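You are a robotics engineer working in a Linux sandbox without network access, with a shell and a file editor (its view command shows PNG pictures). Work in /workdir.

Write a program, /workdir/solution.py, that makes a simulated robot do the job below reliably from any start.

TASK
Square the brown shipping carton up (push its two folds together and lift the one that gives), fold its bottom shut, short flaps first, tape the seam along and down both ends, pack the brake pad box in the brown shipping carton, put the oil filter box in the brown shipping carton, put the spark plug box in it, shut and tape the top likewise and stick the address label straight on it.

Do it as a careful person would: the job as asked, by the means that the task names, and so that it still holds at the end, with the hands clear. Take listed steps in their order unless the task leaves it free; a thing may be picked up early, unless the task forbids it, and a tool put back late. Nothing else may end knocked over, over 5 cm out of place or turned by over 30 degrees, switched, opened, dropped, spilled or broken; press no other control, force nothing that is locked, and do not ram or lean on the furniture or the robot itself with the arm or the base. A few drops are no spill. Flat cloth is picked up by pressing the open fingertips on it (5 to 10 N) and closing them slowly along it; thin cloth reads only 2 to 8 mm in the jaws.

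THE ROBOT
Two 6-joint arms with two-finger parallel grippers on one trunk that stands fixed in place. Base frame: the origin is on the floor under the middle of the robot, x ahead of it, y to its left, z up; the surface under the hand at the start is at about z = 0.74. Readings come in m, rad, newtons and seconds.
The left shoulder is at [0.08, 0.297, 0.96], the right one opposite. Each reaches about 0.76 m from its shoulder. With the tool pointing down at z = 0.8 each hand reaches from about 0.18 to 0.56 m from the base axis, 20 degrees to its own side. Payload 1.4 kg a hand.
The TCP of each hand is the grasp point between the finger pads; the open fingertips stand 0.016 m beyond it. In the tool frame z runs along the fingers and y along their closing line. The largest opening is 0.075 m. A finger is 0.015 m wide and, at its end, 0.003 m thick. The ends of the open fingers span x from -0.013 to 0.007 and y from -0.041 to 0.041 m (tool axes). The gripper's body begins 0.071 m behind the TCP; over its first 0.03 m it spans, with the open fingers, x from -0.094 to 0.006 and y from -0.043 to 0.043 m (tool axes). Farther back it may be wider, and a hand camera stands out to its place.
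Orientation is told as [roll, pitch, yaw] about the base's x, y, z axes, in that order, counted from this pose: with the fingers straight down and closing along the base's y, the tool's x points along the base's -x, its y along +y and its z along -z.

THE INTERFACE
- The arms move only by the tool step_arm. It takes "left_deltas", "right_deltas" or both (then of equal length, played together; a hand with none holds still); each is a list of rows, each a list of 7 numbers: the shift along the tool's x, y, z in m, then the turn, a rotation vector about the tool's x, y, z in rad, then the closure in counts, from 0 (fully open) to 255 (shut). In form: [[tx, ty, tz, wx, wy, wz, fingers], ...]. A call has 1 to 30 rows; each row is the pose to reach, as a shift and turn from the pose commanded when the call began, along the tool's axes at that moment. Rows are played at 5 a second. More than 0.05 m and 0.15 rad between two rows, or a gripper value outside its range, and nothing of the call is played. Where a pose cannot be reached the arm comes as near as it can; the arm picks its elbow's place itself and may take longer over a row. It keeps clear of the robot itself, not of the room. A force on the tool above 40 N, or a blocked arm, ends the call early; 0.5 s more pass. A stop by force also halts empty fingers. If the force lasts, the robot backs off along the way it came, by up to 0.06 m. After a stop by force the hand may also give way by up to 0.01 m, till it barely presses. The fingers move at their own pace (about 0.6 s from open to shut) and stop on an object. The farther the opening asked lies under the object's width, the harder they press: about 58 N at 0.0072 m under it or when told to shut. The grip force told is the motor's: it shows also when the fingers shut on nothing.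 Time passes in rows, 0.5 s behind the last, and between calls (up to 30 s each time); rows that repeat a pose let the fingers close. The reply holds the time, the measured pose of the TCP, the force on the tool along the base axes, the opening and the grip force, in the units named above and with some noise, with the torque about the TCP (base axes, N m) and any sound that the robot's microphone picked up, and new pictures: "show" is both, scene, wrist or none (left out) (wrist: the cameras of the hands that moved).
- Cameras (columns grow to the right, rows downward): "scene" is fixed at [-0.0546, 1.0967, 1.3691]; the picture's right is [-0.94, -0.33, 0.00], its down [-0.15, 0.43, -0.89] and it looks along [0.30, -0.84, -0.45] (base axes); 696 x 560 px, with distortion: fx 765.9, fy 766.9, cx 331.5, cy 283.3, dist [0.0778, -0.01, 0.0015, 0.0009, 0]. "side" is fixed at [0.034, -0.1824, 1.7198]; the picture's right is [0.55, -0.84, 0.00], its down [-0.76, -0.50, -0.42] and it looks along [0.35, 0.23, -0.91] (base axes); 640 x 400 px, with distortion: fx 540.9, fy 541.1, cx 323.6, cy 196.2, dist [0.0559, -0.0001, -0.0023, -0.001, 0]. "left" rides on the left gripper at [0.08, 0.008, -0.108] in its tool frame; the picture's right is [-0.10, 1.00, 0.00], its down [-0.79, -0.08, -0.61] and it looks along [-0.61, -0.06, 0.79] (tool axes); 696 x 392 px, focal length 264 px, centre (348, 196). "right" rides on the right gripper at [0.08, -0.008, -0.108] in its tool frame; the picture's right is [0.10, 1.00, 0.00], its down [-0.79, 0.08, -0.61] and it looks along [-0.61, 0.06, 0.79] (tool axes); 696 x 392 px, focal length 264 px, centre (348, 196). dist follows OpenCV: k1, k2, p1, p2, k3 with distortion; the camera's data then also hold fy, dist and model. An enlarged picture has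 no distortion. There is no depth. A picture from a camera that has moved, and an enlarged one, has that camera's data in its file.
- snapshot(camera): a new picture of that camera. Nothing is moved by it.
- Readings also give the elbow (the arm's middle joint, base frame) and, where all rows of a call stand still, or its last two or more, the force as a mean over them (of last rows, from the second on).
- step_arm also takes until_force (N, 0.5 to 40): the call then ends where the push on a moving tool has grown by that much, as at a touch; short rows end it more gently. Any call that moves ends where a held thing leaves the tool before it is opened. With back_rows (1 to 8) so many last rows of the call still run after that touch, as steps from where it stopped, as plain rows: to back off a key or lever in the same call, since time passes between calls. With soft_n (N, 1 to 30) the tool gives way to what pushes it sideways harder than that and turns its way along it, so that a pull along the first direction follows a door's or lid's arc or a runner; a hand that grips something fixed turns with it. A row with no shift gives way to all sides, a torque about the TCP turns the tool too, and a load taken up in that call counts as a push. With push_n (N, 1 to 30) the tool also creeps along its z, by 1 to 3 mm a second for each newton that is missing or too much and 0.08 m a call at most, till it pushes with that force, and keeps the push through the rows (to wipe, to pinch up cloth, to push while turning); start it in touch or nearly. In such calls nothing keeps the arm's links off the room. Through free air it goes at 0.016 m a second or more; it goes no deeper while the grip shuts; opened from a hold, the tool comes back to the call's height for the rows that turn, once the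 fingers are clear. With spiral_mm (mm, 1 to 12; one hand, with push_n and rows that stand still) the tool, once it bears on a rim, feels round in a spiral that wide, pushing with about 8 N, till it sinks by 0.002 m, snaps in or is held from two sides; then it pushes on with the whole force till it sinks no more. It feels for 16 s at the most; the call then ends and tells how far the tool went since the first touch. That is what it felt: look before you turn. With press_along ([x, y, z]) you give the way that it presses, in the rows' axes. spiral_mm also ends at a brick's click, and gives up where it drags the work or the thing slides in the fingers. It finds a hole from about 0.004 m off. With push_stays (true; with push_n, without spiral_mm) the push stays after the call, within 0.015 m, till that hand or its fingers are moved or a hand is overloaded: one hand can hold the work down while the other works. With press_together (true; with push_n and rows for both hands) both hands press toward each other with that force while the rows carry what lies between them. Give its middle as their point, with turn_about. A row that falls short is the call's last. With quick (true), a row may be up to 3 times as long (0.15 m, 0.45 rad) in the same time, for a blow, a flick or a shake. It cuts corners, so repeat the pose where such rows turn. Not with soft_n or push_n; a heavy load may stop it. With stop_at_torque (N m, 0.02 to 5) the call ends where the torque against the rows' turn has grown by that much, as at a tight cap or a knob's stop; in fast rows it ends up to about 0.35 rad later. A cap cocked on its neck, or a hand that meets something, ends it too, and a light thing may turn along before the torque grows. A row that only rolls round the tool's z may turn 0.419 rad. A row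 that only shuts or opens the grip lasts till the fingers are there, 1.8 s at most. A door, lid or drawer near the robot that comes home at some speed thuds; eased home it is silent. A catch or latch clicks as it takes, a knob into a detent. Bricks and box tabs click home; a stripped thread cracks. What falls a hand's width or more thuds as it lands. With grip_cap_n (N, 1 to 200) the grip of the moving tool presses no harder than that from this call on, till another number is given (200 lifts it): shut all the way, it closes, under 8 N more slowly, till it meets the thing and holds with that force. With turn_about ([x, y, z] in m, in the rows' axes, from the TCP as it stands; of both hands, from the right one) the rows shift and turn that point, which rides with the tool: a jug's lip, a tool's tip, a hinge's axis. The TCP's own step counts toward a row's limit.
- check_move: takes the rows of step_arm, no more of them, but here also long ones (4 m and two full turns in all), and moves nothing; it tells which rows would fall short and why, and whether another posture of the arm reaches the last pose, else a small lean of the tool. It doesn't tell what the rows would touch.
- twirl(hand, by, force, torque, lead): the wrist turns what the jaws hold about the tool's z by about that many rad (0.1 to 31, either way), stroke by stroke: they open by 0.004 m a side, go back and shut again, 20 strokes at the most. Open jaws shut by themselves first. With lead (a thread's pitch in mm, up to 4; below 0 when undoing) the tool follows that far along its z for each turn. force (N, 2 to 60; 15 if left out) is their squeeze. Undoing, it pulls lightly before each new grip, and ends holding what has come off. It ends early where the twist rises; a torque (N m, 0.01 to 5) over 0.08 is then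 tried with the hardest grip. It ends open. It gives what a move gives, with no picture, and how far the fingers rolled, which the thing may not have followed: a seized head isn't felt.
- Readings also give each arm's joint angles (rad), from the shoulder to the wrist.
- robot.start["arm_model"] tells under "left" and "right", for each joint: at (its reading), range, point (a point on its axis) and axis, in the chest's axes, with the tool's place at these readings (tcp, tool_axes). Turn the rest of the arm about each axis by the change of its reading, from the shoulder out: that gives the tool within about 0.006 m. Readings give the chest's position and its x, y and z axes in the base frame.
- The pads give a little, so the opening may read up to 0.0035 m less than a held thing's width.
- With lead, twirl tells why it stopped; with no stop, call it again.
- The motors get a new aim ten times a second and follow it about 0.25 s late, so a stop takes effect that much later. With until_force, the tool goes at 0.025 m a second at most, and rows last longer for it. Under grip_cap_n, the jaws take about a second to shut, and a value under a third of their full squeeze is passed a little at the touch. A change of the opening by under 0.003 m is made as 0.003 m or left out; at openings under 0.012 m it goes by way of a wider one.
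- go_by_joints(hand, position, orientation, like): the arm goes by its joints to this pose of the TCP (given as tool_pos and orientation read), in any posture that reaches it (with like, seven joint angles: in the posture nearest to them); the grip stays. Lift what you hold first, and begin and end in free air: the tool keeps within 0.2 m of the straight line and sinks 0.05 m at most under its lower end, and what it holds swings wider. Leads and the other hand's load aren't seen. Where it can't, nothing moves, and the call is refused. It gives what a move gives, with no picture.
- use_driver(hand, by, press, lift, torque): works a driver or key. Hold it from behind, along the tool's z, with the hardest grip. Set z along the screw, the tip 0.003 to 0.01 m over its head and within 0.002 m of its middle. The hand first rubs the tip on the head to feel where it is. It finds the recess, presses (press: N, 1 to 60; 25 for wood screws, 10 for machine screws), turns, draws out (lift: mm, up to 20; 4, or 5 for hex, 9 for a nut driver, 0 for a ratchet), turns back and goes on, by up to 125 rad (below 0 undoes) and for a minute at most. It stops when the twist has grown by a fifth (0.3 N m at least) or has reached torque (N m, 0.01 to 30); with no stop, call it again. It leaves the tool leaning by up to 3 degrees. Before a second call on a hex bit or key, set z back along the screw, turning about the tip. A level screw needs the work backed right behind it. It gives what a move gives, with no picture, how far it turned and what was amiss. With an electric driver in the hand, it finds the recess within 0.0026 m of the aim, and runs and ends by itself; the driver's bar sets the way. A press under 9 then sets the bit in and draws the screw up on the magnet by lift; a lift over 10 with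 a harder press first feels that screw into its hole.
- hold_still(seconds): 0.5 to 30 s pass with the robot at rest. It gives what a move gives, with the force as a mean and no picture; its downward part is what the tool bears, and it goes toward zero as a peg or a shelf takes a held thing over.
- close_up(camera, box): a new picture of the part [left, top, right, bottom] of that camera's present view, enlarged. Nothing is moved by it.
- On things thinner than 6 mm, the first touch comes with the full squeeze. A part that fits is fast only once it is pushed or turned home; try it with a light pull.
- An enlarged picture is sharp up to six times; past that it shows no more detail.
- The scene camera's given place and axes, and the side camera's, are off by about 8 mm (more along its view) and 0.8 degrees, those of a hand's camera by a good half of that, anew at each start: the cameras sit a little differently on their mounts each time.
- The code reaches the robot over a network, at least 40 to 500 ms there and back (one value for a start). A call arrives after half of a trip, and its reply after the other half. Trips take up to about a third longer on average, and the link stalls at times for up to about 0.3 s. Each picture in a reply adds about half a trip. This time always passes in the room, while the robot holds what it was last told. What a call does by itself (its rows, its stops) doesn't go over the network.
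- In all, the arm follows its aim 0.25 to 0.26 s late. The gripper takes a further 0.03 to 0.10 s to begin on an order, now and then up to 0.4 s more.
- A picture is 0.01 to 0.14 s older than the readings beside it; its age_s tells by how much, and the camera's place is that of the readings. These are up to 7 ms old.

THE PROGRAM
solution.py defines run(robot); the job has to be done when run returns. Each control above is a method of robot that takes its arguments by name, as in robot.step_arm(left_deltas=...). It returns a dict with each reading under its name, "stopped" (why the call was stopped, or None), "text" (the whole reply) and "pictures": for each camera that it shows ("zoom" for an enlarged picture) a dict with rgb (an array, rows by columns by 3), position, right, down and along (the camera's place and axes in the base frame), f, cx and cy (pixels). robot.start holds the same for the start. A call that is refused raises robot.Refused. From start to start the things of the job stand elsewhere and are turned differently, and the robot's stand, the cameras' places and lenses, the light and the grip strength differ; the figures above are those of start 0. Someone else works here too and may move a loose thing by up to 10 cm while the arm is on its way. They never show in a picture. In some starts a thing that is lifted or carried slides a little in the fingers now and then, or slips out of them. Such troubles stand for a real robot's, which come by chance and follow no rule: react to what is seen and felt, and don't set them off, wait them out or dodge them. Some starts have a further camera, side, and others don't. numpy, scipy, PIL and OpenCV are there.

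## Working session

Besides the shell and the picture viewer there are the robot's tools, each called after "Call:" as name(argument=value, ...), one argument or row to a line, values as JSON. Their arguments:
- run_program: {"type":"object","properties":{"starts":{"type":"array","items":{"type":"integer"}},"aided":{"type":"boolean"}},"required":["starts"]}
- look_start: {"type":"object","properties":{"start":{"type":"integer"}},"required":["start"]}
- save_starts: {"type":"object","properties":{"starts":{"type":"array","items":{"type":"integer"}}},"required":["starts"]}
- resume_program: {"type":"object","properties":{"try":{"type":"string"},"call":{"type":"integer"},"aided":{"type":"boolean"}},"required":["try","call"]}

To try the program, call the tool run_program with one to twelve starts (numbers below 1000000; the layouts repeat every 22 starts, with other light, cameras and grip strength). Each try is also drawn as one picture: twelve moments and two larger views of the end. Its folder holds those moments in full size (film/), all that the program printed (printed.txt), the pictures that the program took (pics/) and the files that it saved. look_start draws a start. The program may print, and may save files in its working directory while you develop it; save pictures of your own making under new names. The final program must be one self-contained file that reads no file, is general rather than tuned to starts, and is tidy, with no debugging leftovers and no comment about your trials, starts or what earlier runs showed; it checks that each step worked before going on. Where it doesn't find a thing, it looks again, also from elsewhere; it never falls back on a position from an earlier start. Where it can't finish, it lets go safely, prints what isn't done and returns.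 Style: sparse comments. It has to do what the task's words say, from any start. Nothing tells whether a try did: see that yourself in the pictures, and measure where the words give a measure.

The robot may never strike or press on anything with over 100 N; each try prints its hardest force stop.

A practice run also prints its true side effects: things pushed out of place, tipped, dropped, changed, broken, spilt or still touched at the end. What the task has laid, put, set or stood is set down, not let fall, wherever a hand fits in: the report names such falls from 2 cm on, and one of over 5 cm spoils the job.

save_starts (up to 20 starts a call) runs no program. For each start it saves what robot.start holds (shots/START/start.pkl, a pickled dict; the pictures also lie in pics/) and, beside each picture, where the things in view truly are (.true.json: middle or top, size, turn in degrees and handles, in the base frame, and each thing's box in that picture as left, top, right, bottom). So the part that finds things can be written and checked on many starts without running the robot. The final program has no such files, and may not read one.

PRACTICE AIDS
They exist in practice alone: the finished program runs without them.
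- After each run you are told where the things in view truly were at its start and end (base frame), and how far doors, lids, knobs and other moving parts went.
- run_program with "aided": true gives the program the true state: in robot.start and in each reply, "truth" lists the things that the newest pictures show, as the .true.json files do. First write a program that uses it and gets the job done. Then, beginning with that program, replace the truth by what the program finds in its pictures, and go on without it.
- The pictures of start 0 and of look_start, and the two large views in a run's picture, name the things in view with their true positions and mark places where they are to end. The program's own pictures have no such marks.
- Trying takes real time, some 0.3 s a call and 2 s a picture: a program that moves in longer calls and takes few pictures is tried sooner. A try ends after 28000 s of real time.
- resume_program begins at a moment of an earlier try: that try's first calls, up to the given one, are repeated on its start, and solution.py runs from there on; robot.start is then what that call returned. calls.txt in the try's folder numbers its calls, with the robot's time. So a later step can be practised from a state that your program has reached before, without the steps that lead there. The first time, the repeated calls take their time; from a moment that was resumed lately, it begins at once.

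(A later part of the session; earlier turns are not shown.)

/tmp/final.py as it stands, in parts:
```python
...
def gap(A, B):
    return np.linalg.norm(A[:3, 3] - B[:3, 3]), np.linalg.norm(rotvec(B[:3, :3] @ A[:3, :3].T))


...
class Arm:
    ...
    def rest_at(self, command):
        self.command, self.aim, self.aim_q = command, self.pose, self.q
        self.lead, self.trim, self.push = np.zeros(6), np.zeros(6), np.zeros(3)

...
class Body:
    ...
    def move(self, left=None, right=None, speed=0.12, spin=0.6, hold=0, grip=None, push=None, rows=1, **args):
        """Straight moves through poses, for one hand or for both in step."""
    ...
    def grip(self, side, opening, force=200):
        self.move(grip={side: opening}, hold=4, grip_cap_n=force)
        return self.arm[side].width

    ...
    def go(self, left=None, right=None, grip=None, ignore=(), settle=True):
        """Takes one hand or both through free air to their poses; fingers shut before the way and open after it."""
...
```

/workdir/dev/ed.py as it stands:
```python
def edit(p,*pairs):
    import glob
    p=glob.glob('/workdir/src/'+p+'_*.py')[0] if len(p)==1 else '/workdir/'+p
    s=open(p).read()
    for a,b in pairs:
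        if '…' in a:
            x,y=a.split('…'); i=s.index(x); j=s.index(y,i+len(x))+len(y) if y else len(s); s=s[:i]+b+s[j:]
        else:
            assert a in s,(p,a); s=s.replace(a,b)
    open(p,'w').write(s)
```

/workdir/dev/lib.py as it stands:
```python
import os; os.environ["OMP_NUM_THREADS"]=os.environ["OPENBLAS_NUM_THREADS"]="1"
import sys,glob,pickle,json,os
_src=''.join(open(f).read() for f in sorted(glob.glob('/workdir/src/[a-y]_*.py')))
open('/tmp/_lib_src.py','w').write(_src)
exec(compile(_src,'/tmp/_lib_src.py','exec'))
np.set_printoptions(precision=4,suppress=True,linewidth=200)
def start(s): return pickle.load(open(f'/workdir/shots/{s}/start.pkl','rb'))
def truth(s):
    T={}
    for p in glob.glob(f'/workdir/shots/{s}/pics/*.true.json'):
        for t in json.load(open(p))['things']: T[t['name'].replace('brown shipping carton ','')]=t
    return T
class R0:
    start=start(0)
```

```bash
cd /workdir; cat src/y_job.py src/z_run.py; grep -n "STOP" runs/067_start*/out.txt | cut -c1-200
```

```text
# ---------------------------------------------------------------- the job

LOOSE = ("carton", "gun", *GOODS)


class Job(Worker):
    def __init__(self, robot):
        body = Body(robot)
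        super().__init__(body, Eyes(body))
        self.taped = set()
        self.mover, self.folder, self.taper, self.packer, self.labeller = (
            kind(self.body, self.eyes) for kind in (Mover, Folder, Taper, Packer, Labeller))

    def on_table(self, points):
        """How far the points stay inside the table's edges."""
        local = apply(inv(self.eyes.pose("table")), points) - TABLETOP / 2 * (1, 0, 0)
        return (TABLETOP / 2 - np.abs(local))[..., :2].min(-1)

    def standing_merits(self, spot, half, overhang=0.0):
        rim = apply(spot, [(x * half[0], y * half[1], z) for x in np.linspace(-1, 1, 7) for y in np.linspace(-1, 1, 7) for z in (0.01, 0.07)])
        yield (self.on_table(rim).min() + overhang) / 0.012
        yield min(box_distance(rim, box).min() for name, box in self.body.boxes.items() if name.startswith(("feeder", "leaflet"))) / 0.035

    @staticmethod
    def first_turn(start, end):
        return [start @ pose((-0.015, 0, HEIGHTS[0])), end @ pose(0.16 * UP, ry(rad(70)))]

    def turning_merits(self, spot):
        yield from self.standing_merits(spot, (0.08, 0.11))
        L = shifted(spot, HEIGHTS[3] * UP)
        yield 0.5 + self.body.merit("left", [self.packer.lowered(L, name, 1, 0) for name in GOODS], ("table", *LOOSE), 0)
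        yield from (self.mover.best_pinch(side, self.first_turn(spot, spot), LOOSE)[1] for side in SIDES)

    def squaring_merits(self, B):
        body, folder = self.body, self.folder
        yield from self.standing_merits(B @ pose((0, -WIDTH / 2, 0)), (0.127, 0.18), 0.06)
        yield body.merit("right", [shifted(folder.on_fold(B, 0), -0.016 * B[:3, 1]), folder.on_fold(B, rad(140))], ("table", *LOOSE), 0)
        yield body.merit("left", [folder.backstop(B)], ("table", *LOOSE), 0)
        yield from (0.15 + self.mover.best_pinch(side, self.first_turn(B, self.turn_spot), LOOSE)[1] for side in SIDES)

    def taping_merits(self, spot):
        yield from self.standing_merits(spot, (0.08, 0.11), 0.035)
        for height in HEIGHTS[1::2]:
            yield from self.taper.merits(shifted(spot, height * UP), LOOSE)
            frames = [shifted(blend(self.turn_spot, spot, t), (height + rise) * UP) for t, rise in ((0, 0.015), (0.5, 0.04), (0.75, 0.04), (1, 0.015))]
            yield from (self.mover.best_pinch(side, frames, LOOSE)[1] for side in SIDES)

    def station_merits(self, S):
        balls = apply(S, GUN_BALLS[:, :3])
        yield self.on_table(balls[5:]).min() / 0.02
        yield (box_distance(balls, self.body.boxes["feeder"]) - GUN_BALLS[:, 3]).min() / 0.025
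        yield self.body.merit("right", [shifted(S @ Taper.GRASP, z * UP) for z in (0, 0.08)], ("table", *LOOSE))

    def plan(self):
        """Chooses where the carton is squared, turned and taped, and where the gun lies ready to hand."""
        def spots(xs, ys, yaws, liked):
            numbers = sorted(itertools.product(xs, ys, np.radians(yaws)), key=lambda p: np.linalg.norm((p - liked) * (1, 1, 0.2)))
            return [on_table(p) for p in numbers]
        self.turn_spot, m1 = choose(spots(np.arange(0.35, 0.5, 0.01), np.arange(0.02, 0.17, 0.02), [0, -10, 10], vec(0.37, 0.02, 0)), self.turning_merits, 0.6)
        here = vec(*self.carton.floor()[:2, 3], 0)
        self.flat_spot, self.flat_merit = choose(spots(np.arange(0.36, 0.5, 0.02), np.arange(-0.02, 0.2, 0.02), [0, 10, 20], here), self.squaring_merits, 0.8)
        self.tape_spot, m3 = choose(spots(np.arange(0.36, 0.52, 0.02), np.arange(-0.12, 0.1, 0.02), range(25, 76, 5), vec(0.44, -0.06, rad(55))),
                                    self.taping_merits, 0.8)
        x, y, _ = apply(self.eyes.pose("gun"), ROLL)
        stations = spots(x + np.arange(-0.24, 0.01, 0.04), y + np.arange(-0.06, 0.1, 0.03), [25, 35, 45, 55], vec(x, y, rad(35)))
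        self.gun_station, m4 = choose(stations @ pose(-ROLL * (1, 1, 0)), self.station_merits, 0.7)
        for S, m in ((self.turn_spot, self.turning_merits), (self.flat_spot, self.squaring_merits), (self.tape_spot, self.taping_merits), (self.gun_station, self.station_merits)):  # dev
            print('spot', m.__name__[:4], S[:2, 3].round(2), round(deg(azimuth(S[:3, 0]))), np.minimum(1, np.round(list(m(S)), 1)))  # dev

    def free_places(self, name, zones, merit_of, waiting=0):
        """Poses for a box, the best first: of good merit, well clear of all else, and leaving room for the boxes that wait."""
        zones = zones + [(T, half + 0.017 * (other in GOODS)) for other, (T, half) in self.body.boxes.items() if other not in (name, "table")]
        grid = itertools.product(np.arange(0.26, 0.66, 0.03), np.arange(-0.05, 0.56, 0.025), np.radians(range(-180, 180, 30)))
        rated = [(P, self.packer.clearance(name, P, zones) / 0.03) for P in map(on_table, grid) if self.on_table(P[:3, 3]) > 0.045]
        rated = [(P, min(merit, merit_of(P) + 0.05)) for P, merit in rated if merit > 0.4]
        rated = [(P, merit) for P, merit in rated if merit > 0.4]
        points = np.array([P[:2, 3] for P, _ in rated])

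        def worth(P, merit):
            spread = np.linalg.norm(points - P[:2, 3], axis=1).max() / (0.11 * waiting) if waiting else 1
            return min(1, merit, spread) - 0.5 * math.dist(P[:2, 3], (0.38, 0.38))
        return [P for P, _ in sorted(rated, key=lambda place: -worth(*place))]

    def park(self, zones, spot, wanted=tuple(GOODS)):
        """Moves boxes out of the zones and to where the left hand can pack them from; the right hand passes far ones on."""
        packer, eyes = self.packer, self.eyes

        def misplaced():
            return [name for name in wanted if name in eyes.placed
                    and (packer.clearance(name, eyes.pose(name), zones) < 0 or packer.handy(name, eyes.pose(name), spot) < 0.2)]

        def act(_):
            names = misplaced()
            for side, name in (*itertools.product(SIDES, names), *itertools.product(["left"], packer.beside(*names))):
                if side == "left":
                    goals = self.free_places(name, zones, lambda P: packer.handy(name, P, spot), len(names) - 1)
                else:
                    goals = self.free_places(name, [], lambda P: max(packer.ease("left", name, P @ H) for H in packer.grasps(name, (30,))))
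                plan, merit = packer.plan_shift(side, name, goals)
                print('park', name, side, len(goals), merit)  # dev
                if merit > 0.1:
                    return packer.shift_box(side, name, *plan)
            raise Failed("a box is out of the hands' reach")
        self.achieve("bring the goods to hand", lambda: not misplaced(), act, 9)

    def hand_zones(self, spot):
        """Where the left hand will be when it turns the carton that stands on this spot."""
        frames = self.first_turn(spot, self.turn_spot)
        hand = frames[0] @ self.mover.pinching("left", *self.mover.best_pinch("left", frames, LOOSE)[0], LENGTH / 2 + 0.02)
        return [(hand @ pose(ball[:3]), np.full(3, ball[3] + 0.013)) for ball in PALM if ball[3] > 0.02]

    def work_zones(self):
        B, target = self.carton.floor(), self.flat_spot
        zones = [(blend(B, target, t) @ pose((0, -WIDTH / 2, 0)), vec(0.137, 0.19, 1)) for t in (0.3, 0.6, 1)]
        zones += [(target @ pose((0, 0.1, 0)), vec(0.1, 0.08, 1)), (self.turn_spot, vec(0.137, 0.17, 1)), (self.tape_spot, vec(0.12, 0.17, 1))]
        return zones + self.hand_zones(target) + self.hand_zones(self.turn_spot)

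    def achieve(self, what, done, act, tries=3):
        """Acts until a look shows that the step is done; the act is told how often it has failed."""
        failures = moves = 0
        while not done():
            if failures >= tries or moves > 5:
                raise Failed(f"could not {what}")
            try:
                act(failures)
                self.eyes.look()
            except Moved as trouble:
                print(trouble)
                moves += 1
                continue
            except Failed as trouble:
                print(f"trying to {what}: {trouble}")
                self.recover()
            failures += 1
        self.mark(what)

    def recover(self):
        body, eyes = self.body, self.eyes
        for side in SIDES[::-1]:
            with contextlib.suppress(Failed):
                body.withdraw(side)
        lost = {arm.load: arm for arm in body.arm.values() if arm.load in eyes.things and arm.width < 0.008}
        for name, arm in lost.items():
            eyes.put(name, eyes.pose(name))
            arm.let_go()
        eyes.look()
        for name in lost:
            eyes.take(name)
            if name not in GOODS or not self.packer.inside(name):
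                eyes.put(name, eyes.pose(name))
                eyes.look(name)
        for side, arm in body.arm.items():
            if arm.load in GOODS:
                self.packer.put_on_table(side, arm.load, eyes.pose(arm.load))

    def bring_gun(self, goal):
        self.achieve("move the tape gun", lambda: not self.body.right.load and near(self.eyes.pose("gun"), goal, 0.02, 0.15),
                     lambda _: self.taper.shift_gun(goal))

    def square(self):
        def act(_):
            self.park(self.zones, self.turn_spot)
            self.achieve("slide the flat carton", lambda: near(self.carton.floor(), self.flat_spot, 0.03, 0.15)
                         and min(self.squaring_merits(self.carton.floor())) > self.flat_merit / 2, lambda _: self.mover.slide_flat(self.flat_spot))
            self.folder.open_carton()
        self.achieve("square the carton", lambda: self.carton.angle > rad(74), act, 7)

    def turn_to(self, turns):
        def act(failures):
            if failures:
                with contextlib.suppress(Failed):
                    self.park(self.zones + self.hand_zones(on_table(carton_numbers(self.carton))), self.turn_spot)
            self.mover.turn(self.turn_spot)
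        self.achieve("turn the carton", lambda: self.carton.turns() == turns, act, 6)

    def place(self, spot, slack=1.0):
        self.achieve("place the carton", lambda: near(on_table(carton_numbers(self.carton)), spot, 0.022 * slack, 0.11 * slack),
                     lambda failures: self.mover.place(spot, failures in (2, 4)), 6)

    def fold(self, what, walls, done, act):
        self.eyes.loosen(*walls)
        self.achieve(what, done, act, 4)
        self.eyes.loosen()

    def shut(self):
        def fold_long(_):
            self.place(self.tape_spot, 1.5)
            self.folder.fold_long(side)
        self.fold("fold the short flaps", SIDES, lambda: min(self.carton.short_flaps()) > 84, lambda failures: self.folder.fold_short(150 + 4 * failures))
        self.place(self.tape_spot)
        for side in SIDES:
            self.fold("fold a long flap", [self.carton.long_wall(side)], lambda: self.carton.long_flap(side) > rad(38), fold_long)

    def tape(self):
        def act(_):
            try:
                self.bring_gun(self.gun_station)
                self.place(self.tape_spot, 1.5 if min(self.taper.merits(self.carton.level(), LOOSE)) > 0.45 else 0.5)
                self.taper.tape()
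                self.bring_gun(self.gun_station)
                self.taper.inspect()
            except Failed:
                self.carton.fold(55, "front", "back")
                self.eyes.loosen("front", "back")
                raise
            self.taped.add(self.carton.upper_end())
        self.achieve("tape the seam", lambda: self.carton.upper_end() in self.taped, act)

    def pack(self):
        def act(_):
            self.park([], None, [name])
            self.packer.pack(name)
        self.fold("spread the short flaps", SIDES, lambda: max(self.carton.short_flaps()) < -12, lambda _: self.folder.spread_short())
        for name in GOODS:
            self.achieve(f"pack the {name}", lambda: self.packer.inside(name), act)

    def prepare(self):
        self.eyes.survey()
        self.plan()
        self.zones = self.work_zones()
        self.bring_gun(self.gun_station)

    def turn_over(self):
        self.place(self.turn_spot)
        self.turn_to(2)
        self.turn_to(3)

    def label(self):
        self.place(self.turn_spot)
        self.achieve("stick the label on", self.labeller.stuck, lambda _: self.labeller.stick())
        self.labeller.inspect()

    def let_go(self):
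        """Sets down what the hands hold and takes them clear."""
        for step in (self.recover, lambda: self.taper.home is None or self.bring_gun(self.taper.home), self.body.rest):
            with contextlib.suppress(Failed):
                step()

    def run(self):
        steps = {"find the things": self.prepare,
                 "square the carton": self.square,
                 "turn its bottom up": lambda: self.turn_to(1),
                 "fold the bottom shut": self.shut,
                 "tape the bottom": self.tape,
                 "turn the carton over": self.turn_over,
                 "pack the goods": self.pack,
                 "fold the top shut": self.shut,
                 "tape the top": self.tape,
                 "put the tape gun back": lambda: self.bring_gun(self.taper.home),
                 "stick the label on": self.label}
        for k, step in enumerate(steps.values()):
            try:
                step()
            except Failed as trouble:
                print(f"Stopped: {trouble}. Not done: {', '.join(list(steps)[k:])}.")
                return self.let_go()
        print("The carton is packed, taped and labelled.")


def run(robot):
    Job(robot).run()
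runs/067_start28/out.txt:25:  STOP 54 stopped in row 3 (left hand): the held thing left the tool; the commanded pose is now the 
runs/067_start36/out.txt:336:  STOP 714 stopped in row 1 (right hand): the force on the tool passed its limit at 95 N (the reading
runs/067_start41/out.txt:59:  STOP 200 stopped in row 5 (right hand): the force on the tool passed its limit at 40 N (the reading
runs/067_start60/out.txt:67:  STOP 182 stopped in row 2 (right hand): the force on the tool passed its limit at 40 N (the reading
```

```bash
cd /workdir; grep -H "passed its limit" runs/05[6-9]_*/out.txt runs/06*_*/out.txt | grep STOP | sed 's/stopped in row//; s/the force on the tool passed its limit//' | cut -c1-110; cat src/k_pack.py
```

```text
runs/056_start0/out.txt:  STOP 224  5 (right hand):  at 40 N (the reading
runs/056_start4/out.txt:  STOP 150  5 (right hand):  at 40 N (the reading
runs/056_start4/out.txt:  STOP 771  2 (right hand):  at 44 N (the reading
runs/061_start1/out.txt:  STOP 253  5 (right hand):  at 40 N (the reading
runs/061_start38/out.txt:  STOP 445  1 (right hand):  at 82 N (the reading
runs/063_start66/out.txt:  STOP 180  6 (right hand):  at 40 N (the reading
runs/064_start69/out.txt:  STOP 143  3 (left hand):  at 40 N (the readings
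runs/067_start36/out.txt:  STOP 714  1 (right hand):  at 95 N (the reading
runs/067_start41/out.txt:  STOP 200  5 (right hand):  at 40 N (the reading
runs/067_start60/out.txt:  STOP 182  2 (right hand):  at 40 N (the reading


# ---------------------------------------------------------------- the goods

class Packer(Worker):
    # Where each box goes: across and along the carton, the hand's pitch in degrees, and the grip's offset from its middle.
    # The two long boxes are set against the end walls, so that neither comes to lie on the other.
    PLACES = {"brake pad box": (-0.034, 0.057, -15, 0.003), "oil filter box": (0.038, -0.012, 0, 0.0),
              "spark plug box": (-0.026, -0.06, 15, -0.015)}

    @staticmethod
    def grasps(name, pitches, offset=0.0):
        """Tool poses that take a box across its width, in its frame on the table."""
        size = GOODS[name]
        turns = range(4) if size[0] == size[1] else (0, 2)
        return [pose(R=rz(k * math.pi / 2)) @ tip_at(vec(offset, 0, max(0.011, size[2] - 0.02)), down(0, rad(pitch)))
                for pitch in pitches for k in turns]

    @staticmethod
    def clearance(name, T, zones):
        """How far a box at this pose keeps from the zones."""
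        rim = apply(T, GOODS[name] / 2 * np.array(list(itertools.product((-1, 0, 1), (-1, 1), (0, 2)))))
        return min((box_distance(rim, zone).min() for zone in zones), default=1.0)

    def beside(self, *names):
        return [other for other in GOODS if other in self.eyes.placed and other not in names
                and self.clearance(other, self.eyes.pose(other), [self.body.boxes[name] for name in names]) < 0.04]

    def packing_grasps(self, name):
        return self.grasps(name, self.PLACES[name][2:3], self.PLACES[name][3])

    def ease(self, side, name, T):
        return self.body.merit(side, [T, shifted(T, 0.06 * UP)], ("table", name), min(OPEN, GOODS[name][1] + 0.03))

    def handy(self, name, P, spot=None):
        """How well the left hand could take the box here to pack it; with a spot, once the open carton stands there."""
        if spot is None:
            return max(self.ease("left", name, P @ H) for H in self.packing_grasps(name))
        carton = shifted(spot, 0.15 * UP), vec(0.08, 0.165, 0.02)
        return max(self.body.merit("left", [P @ H, shifted(P @ H, 0.06 * UP)], ("table", "carton", name), OPEN, extra=[carton])
                   for H in self.packing_grasps(name))

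    def pick(self, side, name, H, skew=0.0):
        """Takes a box; with a skew, the closing jaws turn it by that much."""
        body, arm, size = self.body, self.body.arm[side], GOODS[name]
        opening, reach, askew = min(OPEN, size[1] + 0.03), (size[0] - size[1]) / 2, pose(R=rz(skew)) @ H
        self.approach(name, **{side: shifted(self.eyes.pose(name) @ askew, 0.06 * UP)}, grip={side: opening})
        for other in self.beside(name):
            self.eyes.find(other)
            self.eyes.note()
        T = self.eyes.pose(name) @ askew
        if self.ease(side, name, T) < 0:
            raise Moved(f"the {name} cannot be taken as planned")
        self.straddle(side, name, shifted(T, 0.002 * UP))
        if np.abs(body.grip(side, SHUT, 12) - size[1:]).min() > 0.008:
            body.grip(side, opening)
            raise Failed(f"the jaws missed the {name}")
        self.eyes.take(name)
        self.H, arm.load = H, name
        arm.carried = np.array([(*apply(inv(H), (x, 0, size[2] / 2)), size[1] * 0.6) for x in (-reach, 0, reach)])
        body.move(**{side: shifted(T, 0.05 * UP)})

    def set_down(self, side, name, T):
        """Lowers the box until it stands, lets go and draws the fingers out."""
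        body = self.body
        body.move(**{side: shifted(T, 0.012 * UP)}, speed=0.06)
        body.touch(side, -0.025 * UP)
        print('set down', body.arm[side].pose[:3, 3] - T[:3, 3])  # dev
        body.arm[side].let_go()
        body.grip(side, GOODS[name][1] + 0.01)
        body.move(**{side: eased(side, shifted(body.arm[side].aim, 0.055 * UP))}, speed=0.08)

    def plan_shift(self, side, name, goals):
        """The grasp, skew and the earliest of the goals with which a hand moves a box best, and their merit."""
        T, plans = self.eyes.pose(name), []
        apart = self.body.room(side, ("",), OPEN, solve(OTHER[side], REST[OTHER[side]])[0])

        def merits(T):
            yield self.ease(side, name, T)
            yield (apart(solve(side, T)[0][None]).min() - 0.04) / 0.05
        for skew, lean in itertools.product((0, 0.2, -0.2, 0.38, -0.38), (0, 0.15, -0.15)):
            for H in pose(0.013 * UP, rx(lean)) @ pose(-0.012 * UP) @ self.grasps(name, (0, 15, -15, 30, 45, 58)):
                plans.append((min(*merits(T @ pose(R=rz(skew)) @ H), 0.6 - abs(skew) / 2 - abs(lean)), H, skew))
        best = None, 0.0
        for merit, H, skew in sorted(plans, key=lambda plan: -plan[0])[:12]:
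            if merit > best[1] + 0.05:
                P, merit = choose(goals, lambda P: merits(P @ H), merit)
                best = max(best, ((H, skew, P), merit), key=lambda plan: plan[1])
        return best

    def shift_box(self, side, name, H, skew, P):
        print('shift', name, side, skew, P[:3, 3])  # dev
        self.pick(side, name, H, skew)
        self.put_on_table(side, name, P)

    def put_on_table(self, side, name, P):
        self.body.go(**{side: shifted(P @ self.H, 0.05 * UP)})
        self.set_down(side, name, P @ self.H)
        self.eyes.put(name, P)
        self.eyes.look(name)

    def inside(self, name):
        """Whether the box has left the table and the hand, and the last pictures show its colour in the carton."""
        floor = np.mgrid[-0.07:0.071:0.005, -0.1:0.101:0.005, 0:1].reshape(3, -1).T + (GOODS[name][2] - HINGE["left"]) * UP
        shown = self.eyes.showing(apply(self.carton.level(), floor), COLOURS[self.eyes.things[name].prisms[0].colour])
        share = (shown.filled(0) > 0.6).sum() * 0.005 ** 2 / GOODS[name][:2].prod()
        print('inside', name, share, shown.mask.mean())  # dev
        return name not in (*self.eyes.placed, self.body.left.load) and share > 0.15

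    def lowered(self, L, name, share, height):
        """The left hand with a box at this height over the carton's floor, and by this share of the way out to its side."""
        across, along, _, _ = self.PLACES[name]
        R = leaning(rz(rad(-90)), vec(-1, 0, 0), share * across * 5)
        return eased("left", L @ pose((share * across, (0.82 + 0.18 * share) * along, height - HINGE["left"]), R) @ self.packing_grasps(name)[0])

    def pack(self, name):
        body = self.body
        if body.left.load != name:
            self.pick("left", name, max(self.packing_grasps(name), key=lambda H: self.ease("left", name, self.eyes.pose(name) @ H)))
        self.approach("carton", left=self.lowered(self.carton.level(), name, 0.2, 0.2))
        at = functools.partial(self.lowered, self.carton.level(), name)
        body.move(left=[at(0.2, 0.14), at(0.2, 0.085)], speed=0.08)
        body.move(left=at(1, 0.055), speed=0.05, hold=1)
        body.settle("left")
        self.check('inside')
        self.set_down("left", name, at(1, 0))
        body.move(left=[at(0.2, height) for height in (0.085, 0.14, 0.2)], speed=0.1)
        self.check('packed')
```

```bash
cd /workdir; cat src/i_fold.py; cd dev; python3 lg.py ../runs/067_start60 172 186 right left carton | cut -c1-250;  python3 lg.py ../runs/067_start41 192 203 right left carton | cut -c1-250
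```

```text
# ---------------------------------------------------------------- squaring and folding

class Folder(Worker):
    # How far above the fold's hinge the fingertips aim: too high, they ride over it; too low, they slip off it later.
    bite = 0.0012

    @staticmethod
    def on_fold(B, angle):
        """The right hand with its fingertips on the fold between the right and back walls, at this wall angle."""
        R = rx(rad(np.interp(deg(angle), (0, 90, 150), (28, 35, 15)))) @ down(0, rad(15))
        return B @ tip_at(vec(0, -LENGTH / 2 - WIDTH * math.cos(angle), BOARD + WIDTH * math.sin(angle)), R, TIP + (0, 0.003, 0))

    @staticmethod
    def backstop(B):
        return B @ tip_at(vec(0, LENGTH / 2 + 0.014, 0), rx(rad(-28)) @ down(0, rad(15)))

    def bend(self, B, start, end, along, backstop=False, speed=0.07, steer=STILL):
        """Carries the fold along its arc, bearing on the right wall toward its hinge."""
        wall = B[:3, :3] @ vec(0, -math.cos(end), math.sin(end))
        across = B[:3, :3] @ vec(0, math.sin(end), math.cos(end))
        push = {"right": -along * wall + (3.5 * min(1.0, end) if end > start else 0) * across + steer}
        if backstop:
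            push["left"] = -0.8 * (push["right"] @ B[:3, 1]) * B[:3, 1] - 3 * UP
        angles = np.linspace(start, end, 2 + int(abs(end - start) / 0.15))[1:]
        return self.body.move(right=[self.on_fold(B, a) for a in angles], push=push, speed=speed)

    def expect_walls(self, B, angle):
        middle = apply(B, (0, -WIDTH / 2 * math.cos(angle), 0))
        self.carton.T, self.carton.angle = pose((*middle[:2], TABLE + BOARD + WIDTH / 2 * math.sin(angle)), B[:3, :3]), angle

    def hook_fold(self, start):
        """Sets the left fingertips behind the left fold and the right ones into the right fold; returns the floor frame as felt."""
        body, B = self.body, self.carton.floor()
        y, stop, low = B[:3, 1], self.backstop(B), start < rad(13)
        inward, across = y * math.cos(start) - UP * math.sin(start), y * math.sin(start) + UP * math.cos(start)
        beside = shifted(self.on_fold(B, start), -0.016 * inward)
        probe = shifted(self.on_fold(B, FLAT), -0.016 * y) if low else beside
        self.approach("carton", shifted(stop, 0.035 * UP), shifted(probe, 0.03 * UP), grip=FISTS)
        body.move(shifted(stop, 0.018 * UP), shifted(probe, 0.01 * UP), speed=0.05)
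        for side in SIDES[:1 + low]:
            body.touch(side, -0.03 * UP)
            if body.arm[side].tip[2] > TABLE + 0.009:
                raise Failed(f"the {side} hand does not get down to the table")
        lift = low * (body.right.tip[2] - TABLE - 0.0031) * UP + (self.bite + 0.001 * (start > FLAT)) * across
        B = shifted(B, (apply(inv(B), body.left.tip)[1] - 0.003 - LENGTH / 2) * y + lift)
        hook = self.on_fold(B, start)
        body.move(right=[shifted(beside, lift), shifted(hook, -0.013 * inward)], push={"left": -3 * UP}, speed=0.03, hold=1)
        body.settle("right", tolerance=0.002, along=across)
        body.move(right=shifted(hook, -0.002 * inward), speed=0.03)
        body.move(right=shifted(hook, -0.007 * inward), speed=0.03, hold=1)
        body.settle("right", tolerance=0.001, along=across, tries=5)
        self.check(f'hooked start={deg(start):.1f} bite={self.bite:.4f} lift={lift.round(4)} miss={(body.right.tip - apply(body.right.aim, TIP)) @ across:.4f}')
        return B

    def open_carton(self):
        """Pushes the two folds together, lifts the right one and bends the walls past upright, so that they spring back to square."""
        body, start = self.body, self.carton.angle if self.carton.angle > rad(2.8) else FLAT
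        B = self.hook_fold(start)
        angle, aim, force, steer, y = start, start, 8.0, STILL, B[:3, 1]
        for _ in range(16):
            self.bend(B, angle, aim, force, True, 0.03 + 0.06 * angle, steer)
            fold = apply(inv(B), apply(body.right.pose, TIP + (0, 0.003, 0))) - (0, -LENGTH / 2, BOARD)
            angle, reach = math.atan2(fold[2], -fold[1]), np.linalg.norm(fold[1:]) - WIDTH
            self.check(f'open f={force:.0f} aim={deg(aim):.0f} angle={deg(angle):.1f} reach={reach:.3f} left={(body.left.tip - apply(body.left.aim, TIP)) @ y:.3f} st={steer.round(1)}')
            if reach < -0.022 or angle > max(rad(55), start + rad(5)):
                break
            # Under this load the wrist gives way sideways and down, unless it is steered against.
            lag, wall = apply(body.right.aim, TIP) - body.right.tip, UP * math.sin(angle) - y * math.cos(angle)
            steer = np.clip(0.7 * steer + 120 * (lag - (lag @ wall) * wall), -7, 7)
            aim = min(max(aim, 1.5 * angle - start / 2) + rad(1.5), angle + rad(11.5))
            force = min(force + 3.5, 30) if angle < rad(15) or reach > 0.004 else max(force - 4, 12)
        if angle < rad(55) or abs(reach) > 0.012:
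            self.lose_fold(B, start, aim)
        aslant = turned(body.left.aim, body.left.tip, -rad(9) * B[:3, 0])
        body.move(left=aslant)
        self.bend(B, angle, rad(97), 11, True)
        self.check('raised')
        if body.right.miss(UP) > 0.015:
            self.lose_fold(B, start, rad(97))
        body.move(left=[shifted(aslant, 0.02 * y + 0.02 * UP), shifted(self.backstop(B), 0.17 * y + 0.16 * UP)], push={"left": STILL}, speed=0.2)
        self.check('upright')
        self.bend(B, rad(97), rad(115), 9)
        self.check('half')
        if body.right.miss(UP) > 0.015:
            self.lose_fold(shifted(B, 0.08 * y), start, rad(97))
        self.bend(B, rad(115), rad(140), 5, speed=0.05)
        body.move(right=body.right.aim, hold=2)
        self.check('bent')
        self.bend(B, rad(140), rad(90), 2, speed=0.1)
        body.move(right=shifted(body.right.aim, 0.04 * UP - 0.02 * y), push={"right": STILL})
        self.expect_walls(B, math.pi / 2)
        self.check('free')

    def lose_fold(self, B, start, reached):
        """Takes the hands out of the way of the walls as they spring back, and learns from how far the fingers got."""
        body, y = self.body, B[:3, 1]
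        out = -LENGTH / 2 - WIDTH - 0.02 - apply(inv(B), apply(body.right.aim, TIP))[1]
        body.move(shifted(body.left.aim, 0.02 * y + 0.01 * UP), shifted(body.right.aim, -0.02 * y), push=SLACK, speed=0.05)
        body.move(shifted(body.left.aim, 0.03 * UP), shifted(body.right.aim, (out + 0.02) * y + 0.025 * UP), speed=0.08)
        self.bite += 0.001 if reached > start + rad(8) else -0.0015
        self.expect_walls(B, max(start, rad(np.interp(deg(reached), (15, 50, 97), (2, 20, 58)))))
        raise Failed("the fingers have slipped off the fold")

    @staticmethod
    def on_short_flap(L, side, angle, face=1, radius=0.055):
        """Fingertips on a short flap's outer face, or with a face of -1 on its inner one."""
        s, degrees = SIGN[side], deg(angle)
        roll = np.interp(degrees, (-50, 0, 100, 140), (40, 20, 20, 3)) if face > 0 else np.interp(degrees, (-50, 0), (10, 2))
        inward, outward = vec(0, -s * math.sin(angle), math.cos(angle)), vec(0, s * math.cos(angle), math.sin(angle))
        point = vec(np.interp(degrees, (80, 115), (-0.026, -0.034)), s * (LENGTH + BOARD) / 2, HINGE[side]) + radius * inward + face * (BOARD / 2 + 0.002) * outward
        return L @ tip_at(point, rx(-s * rad(roll)) @ down(0, rad(np.interp(degrees, (90, 130), (15, 0)))))

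    def sweep(self, L, start, end, face=1, **args):
        angles = np.radians(np.linspace(start, end, 2 + int(abs(end - start) / 15)))
        self.body.move(**{side: [self.on_short_flap(L, side, a, face) for a in angles] for side in SIDES}, **args)

    def fold_short(self, deepest):
        """Both hands fold the short flaps in, past level by as much as they will spring back."""
        body, L = self.body, self.carton.level()
        start = min(*self.carton.short_flaps(), 80)
        self.approach("carton", **{side: self.on_short_flap(L, side, rad(start - 22)) for side in SIDES}, grip=FISTS)
        self.sweep(L, start - 15, 90, speed=0.07)
        self.sweep(L, 90, deepest, speed=0.06)
        force = 2.5
        for _ in range(4):
            inward = {side: -L[:3, :3] @ vec(0, SIGN[side] * math.cos(rad(deepest)), math.sin(rad(deepest))) for side in SIDES}
            body.move(push={side: force * inward[side] for side in SIDES}, hold=4)
            short = np.mean([(apply(arm.aim, TIP) - arm.tip) @ inward[side] for side, arm in body.arm.items()])
            force = np.clip(force + 250 * short, 0, 9)
            self.check(f'folded {short:.4f} {force:.1f}')
        for side, arm in body.arm.items():
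            _, y, z = apply(inv(L), arm.tip)
            self.carton.fold(min(90, 0.61 * deg(math.atan2(LENGTH / 2 - SIGN[side] * y, z - HINGE[side]) + 0.07)), side)
        print('expected', self.carton.short_flaps())  # dev
        self.sweep(L, deepest, 120, speed=0.1, push=SLACK)
        self.sweep(L, 120, 30, speed=0.12)
        self.check('back')

    def spread_short(self):
        """Bends the short flaps outward to make room for a hand."""
        body, L = self.body, self.carton.level()
        inside = {side: self.on_short_flap(L, side, rad(22), -1) for side in SIDES}
        self.approach("carton", **{side: shifted(T, 0.06 * UP) for side, T in inside.items()}, grip=FISTS)
        body.move(**inside, speed=0.08)
        self.sweep(L, 10, -75, -1, speed=0.06, hold=15)
        self.check('spread')
        self.sweep(L, -75, -5, -1, speed=0.12)
        body.move(**{side: shifted(arm.aim, 0.04 * UP) for side, arm in body.arm.items()})
        self.carton.fold(-28, *SIDES)
        self.eyes.note()
        self.check('back')
        body.rest()

    def fold_long(self, side):
        """One hand folds the long flap on its side. The other backs the carton on the opposite flap or, once that is folded, astride its hinge."""
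        body, L, mate = self.body, self.carton.level(), OTHER[side]
        angle, backed = self.carton.long_flap(side), self.carton.long_flap(mate)
        radius, low = 0.064, np.interp(backed, (0, rad(45)), (0.044, 0.022))
        on_hinge = mate == "left" and backed > rad(35)
        span = {"left": 0.032 if on_hinge else SHUT, "right": 0.06}

        def facing(hand, a):
            return L[:3, :3] @ vec(SIGN[hand] * math.cos(a), 0, math.sin(a))

        def point(hand, a, r):
            return apply(L, (SIGN[hand] * (WIDTH + BOARD) / 2, 0, HINGE["front"])) + r * facing(hand, a + math.pi / 2)

        def on_flap(hand, a, r, off=0.0, R=None):
            return poking(point(hand, a, r) + off * facing(hand, a), posture[hand] if R is None else R, -facing(hand, a), span[hand])

        def backing(off=0.0, R=None):
            R = posture[mate] if R is None else R
            if on_hinge:
                return poking(point(mate, 0, 0) + (off - 0.006) * facing(mate, rad(35)), R, -facing(mate, rad(35)), span[mate])
            return on_flap(mate, backed + rad(8) * (off == 0), low, off, R)

        def best_posture(hand, clear, working):
            if hand == "right":
                options = [down(0, rad(pitch)) for pitch in (45, 38, 52, 30, 60)]
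            else:
                ranges = ((-90,), (25, 38, 50), (55, 45)) if on_hinge else ((0, -110, -90, -130), (40, 15, 55), (20, 0, 35))
                options = [leaning(down(rad(yaw), rad(pitch)), vec(1, 0, 0), rad(lean)) for yaw, pitch, lean in itertools.product(*ranges)]
            R, merit = body.best(hand, L[:3, :3] @ options, lambda R: [clear(R)], width=span[hand],
                                 also=lambda R: min(0.7, body.merit(hand, working(R), ("carton",), span[hand])))
            print('posture', hand, (R[:, 2] @ L[:3, :3]).round(2), round(merit, 2))  # dev
            return R
        posture = {side: best_posture(side, lambda R: on_flap(side, angle, radius, 0.028, R), lambda R: [on_flap(side, a, radius, 0, R) for a in (angle, 0.8, 1.57)]),
                   mate: best_posture(mate, lambda R: backing(0.028, R), lambda R: [backing(0, R)])}
        self.approach("carton", **{side: on_flap(side, angle, radius, 0.025), mate: backing(0.025)}, grip=span)
        body.move(**{side: on_flap(side, angle, radius, 0.006), mate: backing(0.006)}, speed=0.05, hold=1)
        body.settle(*SIDES, along=UP)
        angle, slant, force, give = angle + rad(6), rad(35) if on_hinge else min(backed + rad(8), rad(50)), 6.0, STILL
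        body.move(**{side: on_flap(side, angle, radius), mate: backing()}, speed=0.05)
        for _ in range(12):
            aim = angle + rad(14)
            push = {side: -force * facing(side, angle + rad(6)), mate: -force * math.cos(angle + rad(6)) / math.cos(slant) * facing(mate, slant)}
            body.move(**{side: shifted(on_flap(side, aim, 0.064 - 0.006 * aim), give / 2)}, push=push, speed=0.06, hold=1, rows=2)
            give = ((body.arm[mate].tip - apply(body.arm[mate].aim, TIP)) @ facing(mate, slant) / math.cos(slant) + 0.002) * facing(mate, 0)
            tip = point(side, aim, 0.064 - 0.006 * aim) + body.arm[side].tip - apply(body.arm[side].aim, TIP) - give / 2 - point(side, 0, 0)
            radius = math.hypot(tip @ L[:3, 0], tip[2])
            angle = math.atan2(-tip @ facing(side, 0), tip[2]) - 0.002 / radius
            force = np.clip(force + 10 * (aim - angle - 0.05), 3, 15)
            self.check(f'fold {deg(angle):.0f} f={force:.1f} r={radius:.3f} give={give @ L[:3, 0]:.3f}')
            slipped = not 0.04 < radius < FLAP or np.linalg.norm(give) > 0.02
            if slipped or angle > rad(62):
                break
        L = shifted(L, give)
        if not slipped and angle > rad(62):
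            radius, angle = min(radius, 0.066), math.pi / 2
            body.move(**{side: on_flap(side, angle, radius)}, push={side: -max(8, force) * UP, mate: STILL}, speed=0.05)
            body.move(**{mate: backing(0.02)}, hold=12)
            self.check('flat')
        back = [on_flap(side, a, radius, 0.003) for a in np.linspace(angle, angle / 2, 4)]
        body.move(**{side: back, mate: backing(0.02)}, push=SLACK, speed=0.06)
        body.move(**{side: on_flap(side, angle / 2, radius, 0.045), mate: backing(0.05)})
        self.carton.fold(0.56 * deg(angle), self.carton.long_wall(side))
        self.check('back')
172 step t=237.2 n=2 | l tip=[0.393 0.271 0.743] e=[-1  0  0] F=[ 0 17  2] w=0.0 g=40.2 | r tip=[ 0.404 -0.085  0.774] e=[-4  4 -5] F=[  0 -20  -2] w=0.0 g=41.1 | brown shi [0.398, 0.165, 0.742] y-89.0 t0  
173 step t=238.2 n=2 | l tip=[0.392 0.272 0.743] e=[-1  0  0] F=[ 1 21  1] w=0.0 g=40.0 | r tip=[ 0.401 -0.083  0.784] e=[-7  2 -8] F=[  1 -22   0] w=0.0 g=41.1 | brown shi [0.397, 0.165, 0.742] y-90.0 t0  
174 step t=239.4 n=3 | l tip=[0.393 0.271 0.743] e=[-1  0  0] F=[ 0 16  2] w=0.0 g=39.9 | r tip=[ 0.404 -0.078  0.801] e=[-4  1 -6] F=[ -1 -18   2] w=0.0 g=41.6 | brown shi [0.398, 0.165, 0.742] y-89.0 t0  
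175 step t=240.6 n=3 | l tip=[0.393 0.271 0.743] e=[-1  0  0] F=[ 1 13  1] w=0.0 g=40.4 | r tip=[ 0.412 -0.059  0.834] e=[5 7 5] F=[  0 -13   4] w=0.0 g=42.2 | brown shi [0.401, 0.165, 0.742] y-88.0 t0  
176 step t=241.9 n=4 | l tip=[0.393 0.271 0.743] e=[0 0 0] F=[0 9 2] w=0.0 g=40.9 | r tip=[ 0.411 -0.031  0.863] e=[5 9 5] F=[  0 -10   5] w=0.0 g=41.7 | brown shi [0.401, 0.165, 0.742] y-87.0 t0  
177 step t=243.1 n=3 | l tip=[0.393 0.272 0.743] e=[0 0 0] F=[0 5 3] w=0.0 g=40.2 | r tip=[ 0.41  -0.012  0.876] e=[ 5 -6 -3] F=[ -2 -10  10] w=0.0 g=41.4 | brown shi [0.401, 0.164, 0.742] y-87.0 t0  
178 step t=244.1 n=2 | l tip=[0.393 0.272 0.743] e=[0 1 0] F=[-3  4  6] w=0.0 g=40.0 | r tip=[ 0.41  -0.011  0.876] e=[ 5 -5 -3] F=[ -2 -11  12] w=0.0 g=41.0 | brown shi [0.401, 0.165, 0.742] y-88.0 t0  
179 step t=246.3 n=8 | l tip=[0.393 0.273 0.743] e=[0 1 0] F=[-3  0  6] w=0.0 g=40.4 | r tip=[0.405 0.085 0.894] e=[ 3 10  2] F=[-3 -2 11] w=0.0 g=41.8 | brown shi [0.401, 0.165, 0.744] y-88.0 t1  
180 step t=248.3 n=7 | l tip=[0.395 0.459 0.906] e=[6 6 5] F=[-4 -4  0] w=0.0 g=41.0 | r tip=[0.404 0.085 0.894] e=[ 2 10  2] F=[-2 -3 10] w=0.0 g=41.9 | brown shi [0.401, 0.165, 0.742] y-87.0 t0  
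181 step t=250.1 n=6 | l tip=[0.387 0.455 0.904] e=[-2  2  4] F=[-4 -4  0] w=0.0 g=40.6 | r tip=[0.396 0.133 0.877] e=[-4 13 -2] F=[-3  0  8] w=0.0 g=41.4 | brown shi [0.401, 0.165, 0.742] y-87.0 t0  
182 step t=251.1 n=9 | l tip=[0.387 0.455 0.905] e=[-1  2  5] F=[ 0 -1  0] w=0.0 g=40.6 | r tip=[0.39  0.118 0.856] e=[ -8 -54  16] F=[ 0 -2  2] w=0.0 g=41.5 | brown shi [0.398, 0.118, 0.742] y-86.0 t0  stopped in row 2 (right hand): the force on the
183 go_b t=251.8 n=0 | l tip=[0.387 0.455 0.905] e=[-1  2  5] F=[0 0 0] w=0.0 g=40.4 | r tip=[0.39  0.118 0.857] e=[0 0 1] F=[ 0 -1  1] w=0.0 g=41.7 | brown shi [0.398, 0.118, 0.742] y-86.0 t0  
184 step t=254.6 n=11 | l tip=[0.387 0.455 0.905] e=[-1  2  5] F=[0 0 0] w=0.0 g=40.7 | r tip=[0.391 0.117 0.912] e=[ 0 -1 -5] F=[ 1  0 -2] w=0.0 g=41.5 | brown shi [0.396, 0.128, 0.742] y-87.0 t0  
185 go_b t=255.4 n=0 | l tip=[0.388 0.454 0.905] e=[-1  2  5] F=[0 0 0] w=0.0 g=40.7 | r tip=[0.39  0.116 0.912] e=[-1 -2 -6] F=[ 1  0 -3] w=0.0 g=41.8 | brown shi [0.396, 0.128, 0.742] y-87.0 t0  
186 step t=258.2 n=11 | l tip=[0.388 0.455 0.965] e=[1 1 0] F=[-1  0 -2] w=0.0 g=40.5 | r tip=[0.389 0.116 0.911] e=[-1 -2 -6] F=[ 0  1 -3] w=0.0 g=41.5 | brown shi [0.396, 0.128, 0.742] y-87.0 t0  
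192 step t=248.9 n=3 | l tip=[0.445 0.098 0.742] e=[ 0 -1  0] F=[-1 12  3] w=0.0 g=42.5 | r tip=[ 0.424 -0.247  0.798] e=[-3  5 -4] F=[  0 -14   0] w=0.0 g=45.1 | brown shi [0.445, -0.005, 0.742] y-95.0 t0  
193 step t=250.4 n=4 | l tip=[0.445 0.099 0.742] e=[ 0 -1  0] F=[ 2 10  4] w=0.0 g=42.8 | r tip=[ 0.426 -0.235  0.824] e=[-2  4 -2] F=[ -1 -12   1] w=0.0 g=45.4 | brown shi [0.445, -0.005, 0.742] y-95.0 t0  
194 step t=251.9 n=4 | l tip=[0.445 0.1   0.742] e=[0 0 0] F=[0 8 3] w=0.0 g=42.6 | r tip=[ 0.429 -0.216  0.849] e=[ 0  3 -1] F=[ 0 -9  4] w=0.0 g=44.9 | brown shi [0.445, -0.005, 0.742] y-94.0 t0  
195 step t=253.2 n=3 | l tip=[0.445 0.099 0.743] e=[0 0 0] F=[0 6 3] w=0.0 g=42.6 | r tip=[ 0.431 -0.191  0.87 ] e=[0 3 1] F=[ 0 -8  5] w=0.0 g=45.4 | brown shi [0.445, -0.006, 0.742] y-94.0 t0  
196 step t=254.3 n=2 | l tip=[0.445 0.1   0.742] e=[0 0 0] F=[0 6 6] w=0.0 g=42.6 | r tip=[ 0.431 -0.19   0.87 ] e=[-1  4  1] F=[ 0 -7  4] w=0.0 g=45.1 | brown shi [0.445, -0.005, 0.742] y-94.0 t0  
197 step t=257.0 n=10 | l tip=[0.445 0.101 0.742] e=[-1  1 -1] F=[-1  3  6] w=0.0 g=42.9 | r tip=[ 0.437 -0.086  0.893] e=[ 0 10  2] F=[-2 -2 12] w=0.0 g=45.1 | brown shi [0.445, -0.005, 0.744] y-94.0 t1  
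198 step t=259.1 n=7 | l tip=[0.468 0.283 0.9  ] e=[6 2 1] F=[ 1  0 -2] w=0.0 g=42.7 | r tip=[ 0.437 -0.085  0.893] e=[-1 11  2] F=[-3 -2 11] w=0.0 g=44.5 | brown shi [0.445, -0.005, 0.742] y-94.0 t0  
199 step t=260.9 n=6 | l tip=[0.46  0.283 0.9  ] e=[-1  2  0] F=[ 0 -1 -2] w=0.0 g=42.7 | r tip=[ 0.432 -0.039  0.877] e=[-8 12 -1] F=[-4  0  8] w=0.0 g=45.2 | brown shi [0.445, -0.005, 0.742] y-94.0 t0  
200 step t=262.5 n=9 | l tip=[0.46  0.282 0.9  ] e=[-1  1  0] F=[ 0 -1  0] w=0.0 g=43.3 | r tip=[ 0.431 -0.035  0.856] e=[-12 -36  17] F=[1 0 2] w=0.0 g=45.6 | brown shi [0.44, -0.036, 0.742] y-94.0 t0  stopped in row 5 (right hand): the force on the
201 go_b t=263.3 n=0 | l tip=[0.46  0.282 0.9  ] e=[-1  1  0] F=[1 0 0] w=0.0 g=43.1 | r tip=[ 0.431 -0.034  0.856] e=[-1  1  0] F=[-1 -1  2] w=0.0 g=44.9 | brown shi [0.44, -0.036, 0.742] y-94.0 t0  
202 step t=266.2 n=11 | l tip=[0.46  0.282 0.9  ] e=[-1  1  0] F=[0 0 1] w=0.0 g=42.6 | r tip=[ 0.431 -0.034  0.914] e=[ 0  0 -2] F=[ 0  1 -3] w=0.0 g=45.3 | brown shi [0.443, -0.015, 0.742] y-96.0 t0  
203 go_b t=267.1 n=0 | l tip=[0.46  0.282 0.9  ] e=[-1  1  0] F=[0 0 0] w=0.0 g=42.8 | r tip=[ 0.43  -0.035  0.914] e=[-1  0 -2] F=[ 0  0 -3] w=0.0 g=44.9 | brown shi [0.443, -0.015, 0.742] y-96.0 t0  
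```

```bash
cd /workdir/dev; cat > /tmp/x.py <<'EOF'
from ed import edit
edit('c', ('''    def grip(self, side, opening, force=200):
        self.move(grip={side: opening}, hold=4, grip_cap_n=force)
        return self.arm[side].width
''', '''    def grip(self, side, opening, force=200):
        arm = self.arm[side]
        # A hand that its load keeps off the commanded pose would spring there on letting go.
        if opening > arm.opening and gap(arm.command, arm.told)[0] > 0.02:
            arm.rest_at(arm.command)
            self.move(**{side: arm.aim}, hold=2)
        self.move(grip={side: opening}, hold=4, grip_cap_n=force)
        return arm.width
'''))
EOF
python3 - < /tmp/x.py; cat final.py; cat q2.py
```

```text
"""Builds the final program: src without dev lines."""
import glob, re, sys
text = ''.join(open(f).read() for f in sorted(glob.glob('/workdir/src/[a-z]_*.py')))
lines = [l for l in text.split('\n') if not l.endswith('# dev') and not re.match(r'\s*self\.(check|mark|gun_report)\(', l)]
text = '\n'.join(lines)
for a, b in (('self.turn_spot, m1', 'self.turn_spot, _'), ('self.tape_spot, m3', 'self.tape_spot, _'), ('self.gun_station, m4', 'self.gun_station, _'),
             ('H, merit = self.body.best', 'H, _ = self.body.best'), ('A, merit = self.best_anchor', 'A, _ = self.best_anchor'),
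             ('pitch, merit = body.best', 'pitch, _ = body.best'), ('R, merit = body.best', 'R, _ = body.best'), ('_, sides, turn =', '_, _, turn =')):
    assert a in text, a
    text = text.replace(a, b)
open(sys.argv[1] if sys.argv[1:] else '/workdir/solution.py', 'w').write(text)
import sys
from lib import *
L=pickle.load(open(sys.argv[1]+'/log.pkl','rb')); a,b=int(sys.argv[2]),int(sys.argv[3]); s=sys.argv[4]
cmd=None
for l in L:
    r=l['r']
    if s+'_tool_pos' not in r: continue
    told=pose(r[s+'_tool_pos'],Rotation.from_euler("xyz", r[s+"_orientation"]).as_matrix()@DOWN_POSE)
    if l['name']=='go_by_joints' and l['kw']['hand']==s: cmd=pose(l['kw']['position'],Rotation.from_euler("xyz", l['kw']["orientation"]).as_matrix()@DOWN_POSE)
    elif s+'_deltas' in l['kw'] and cmd is not None:
        d=l['kw'][s+'_deltas'][-1]; cmd=told if r['stopped'] else cmd@pose(d[:3],rot(d[3:6]))
    if r.get('stopped'): cmd=told
    if a<=l['n']<=b:
        q=np.delete(r[s+'_joint angles'],2)
        print(l['n'],'cmd-q',np.degrees(solve(s,cmd)[0]-solve(s,told)[0]).round(2),'aim-q',np.degrees(solve(s,l['aim'][s])[0]-solve(s,l['pose'][s])[0]).round(2),'q',np.degrees(q).round(1), np.round(1000*(apply(l['pose'][s],TIP)-apply(l['aim'][s],TIP)),1))
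```

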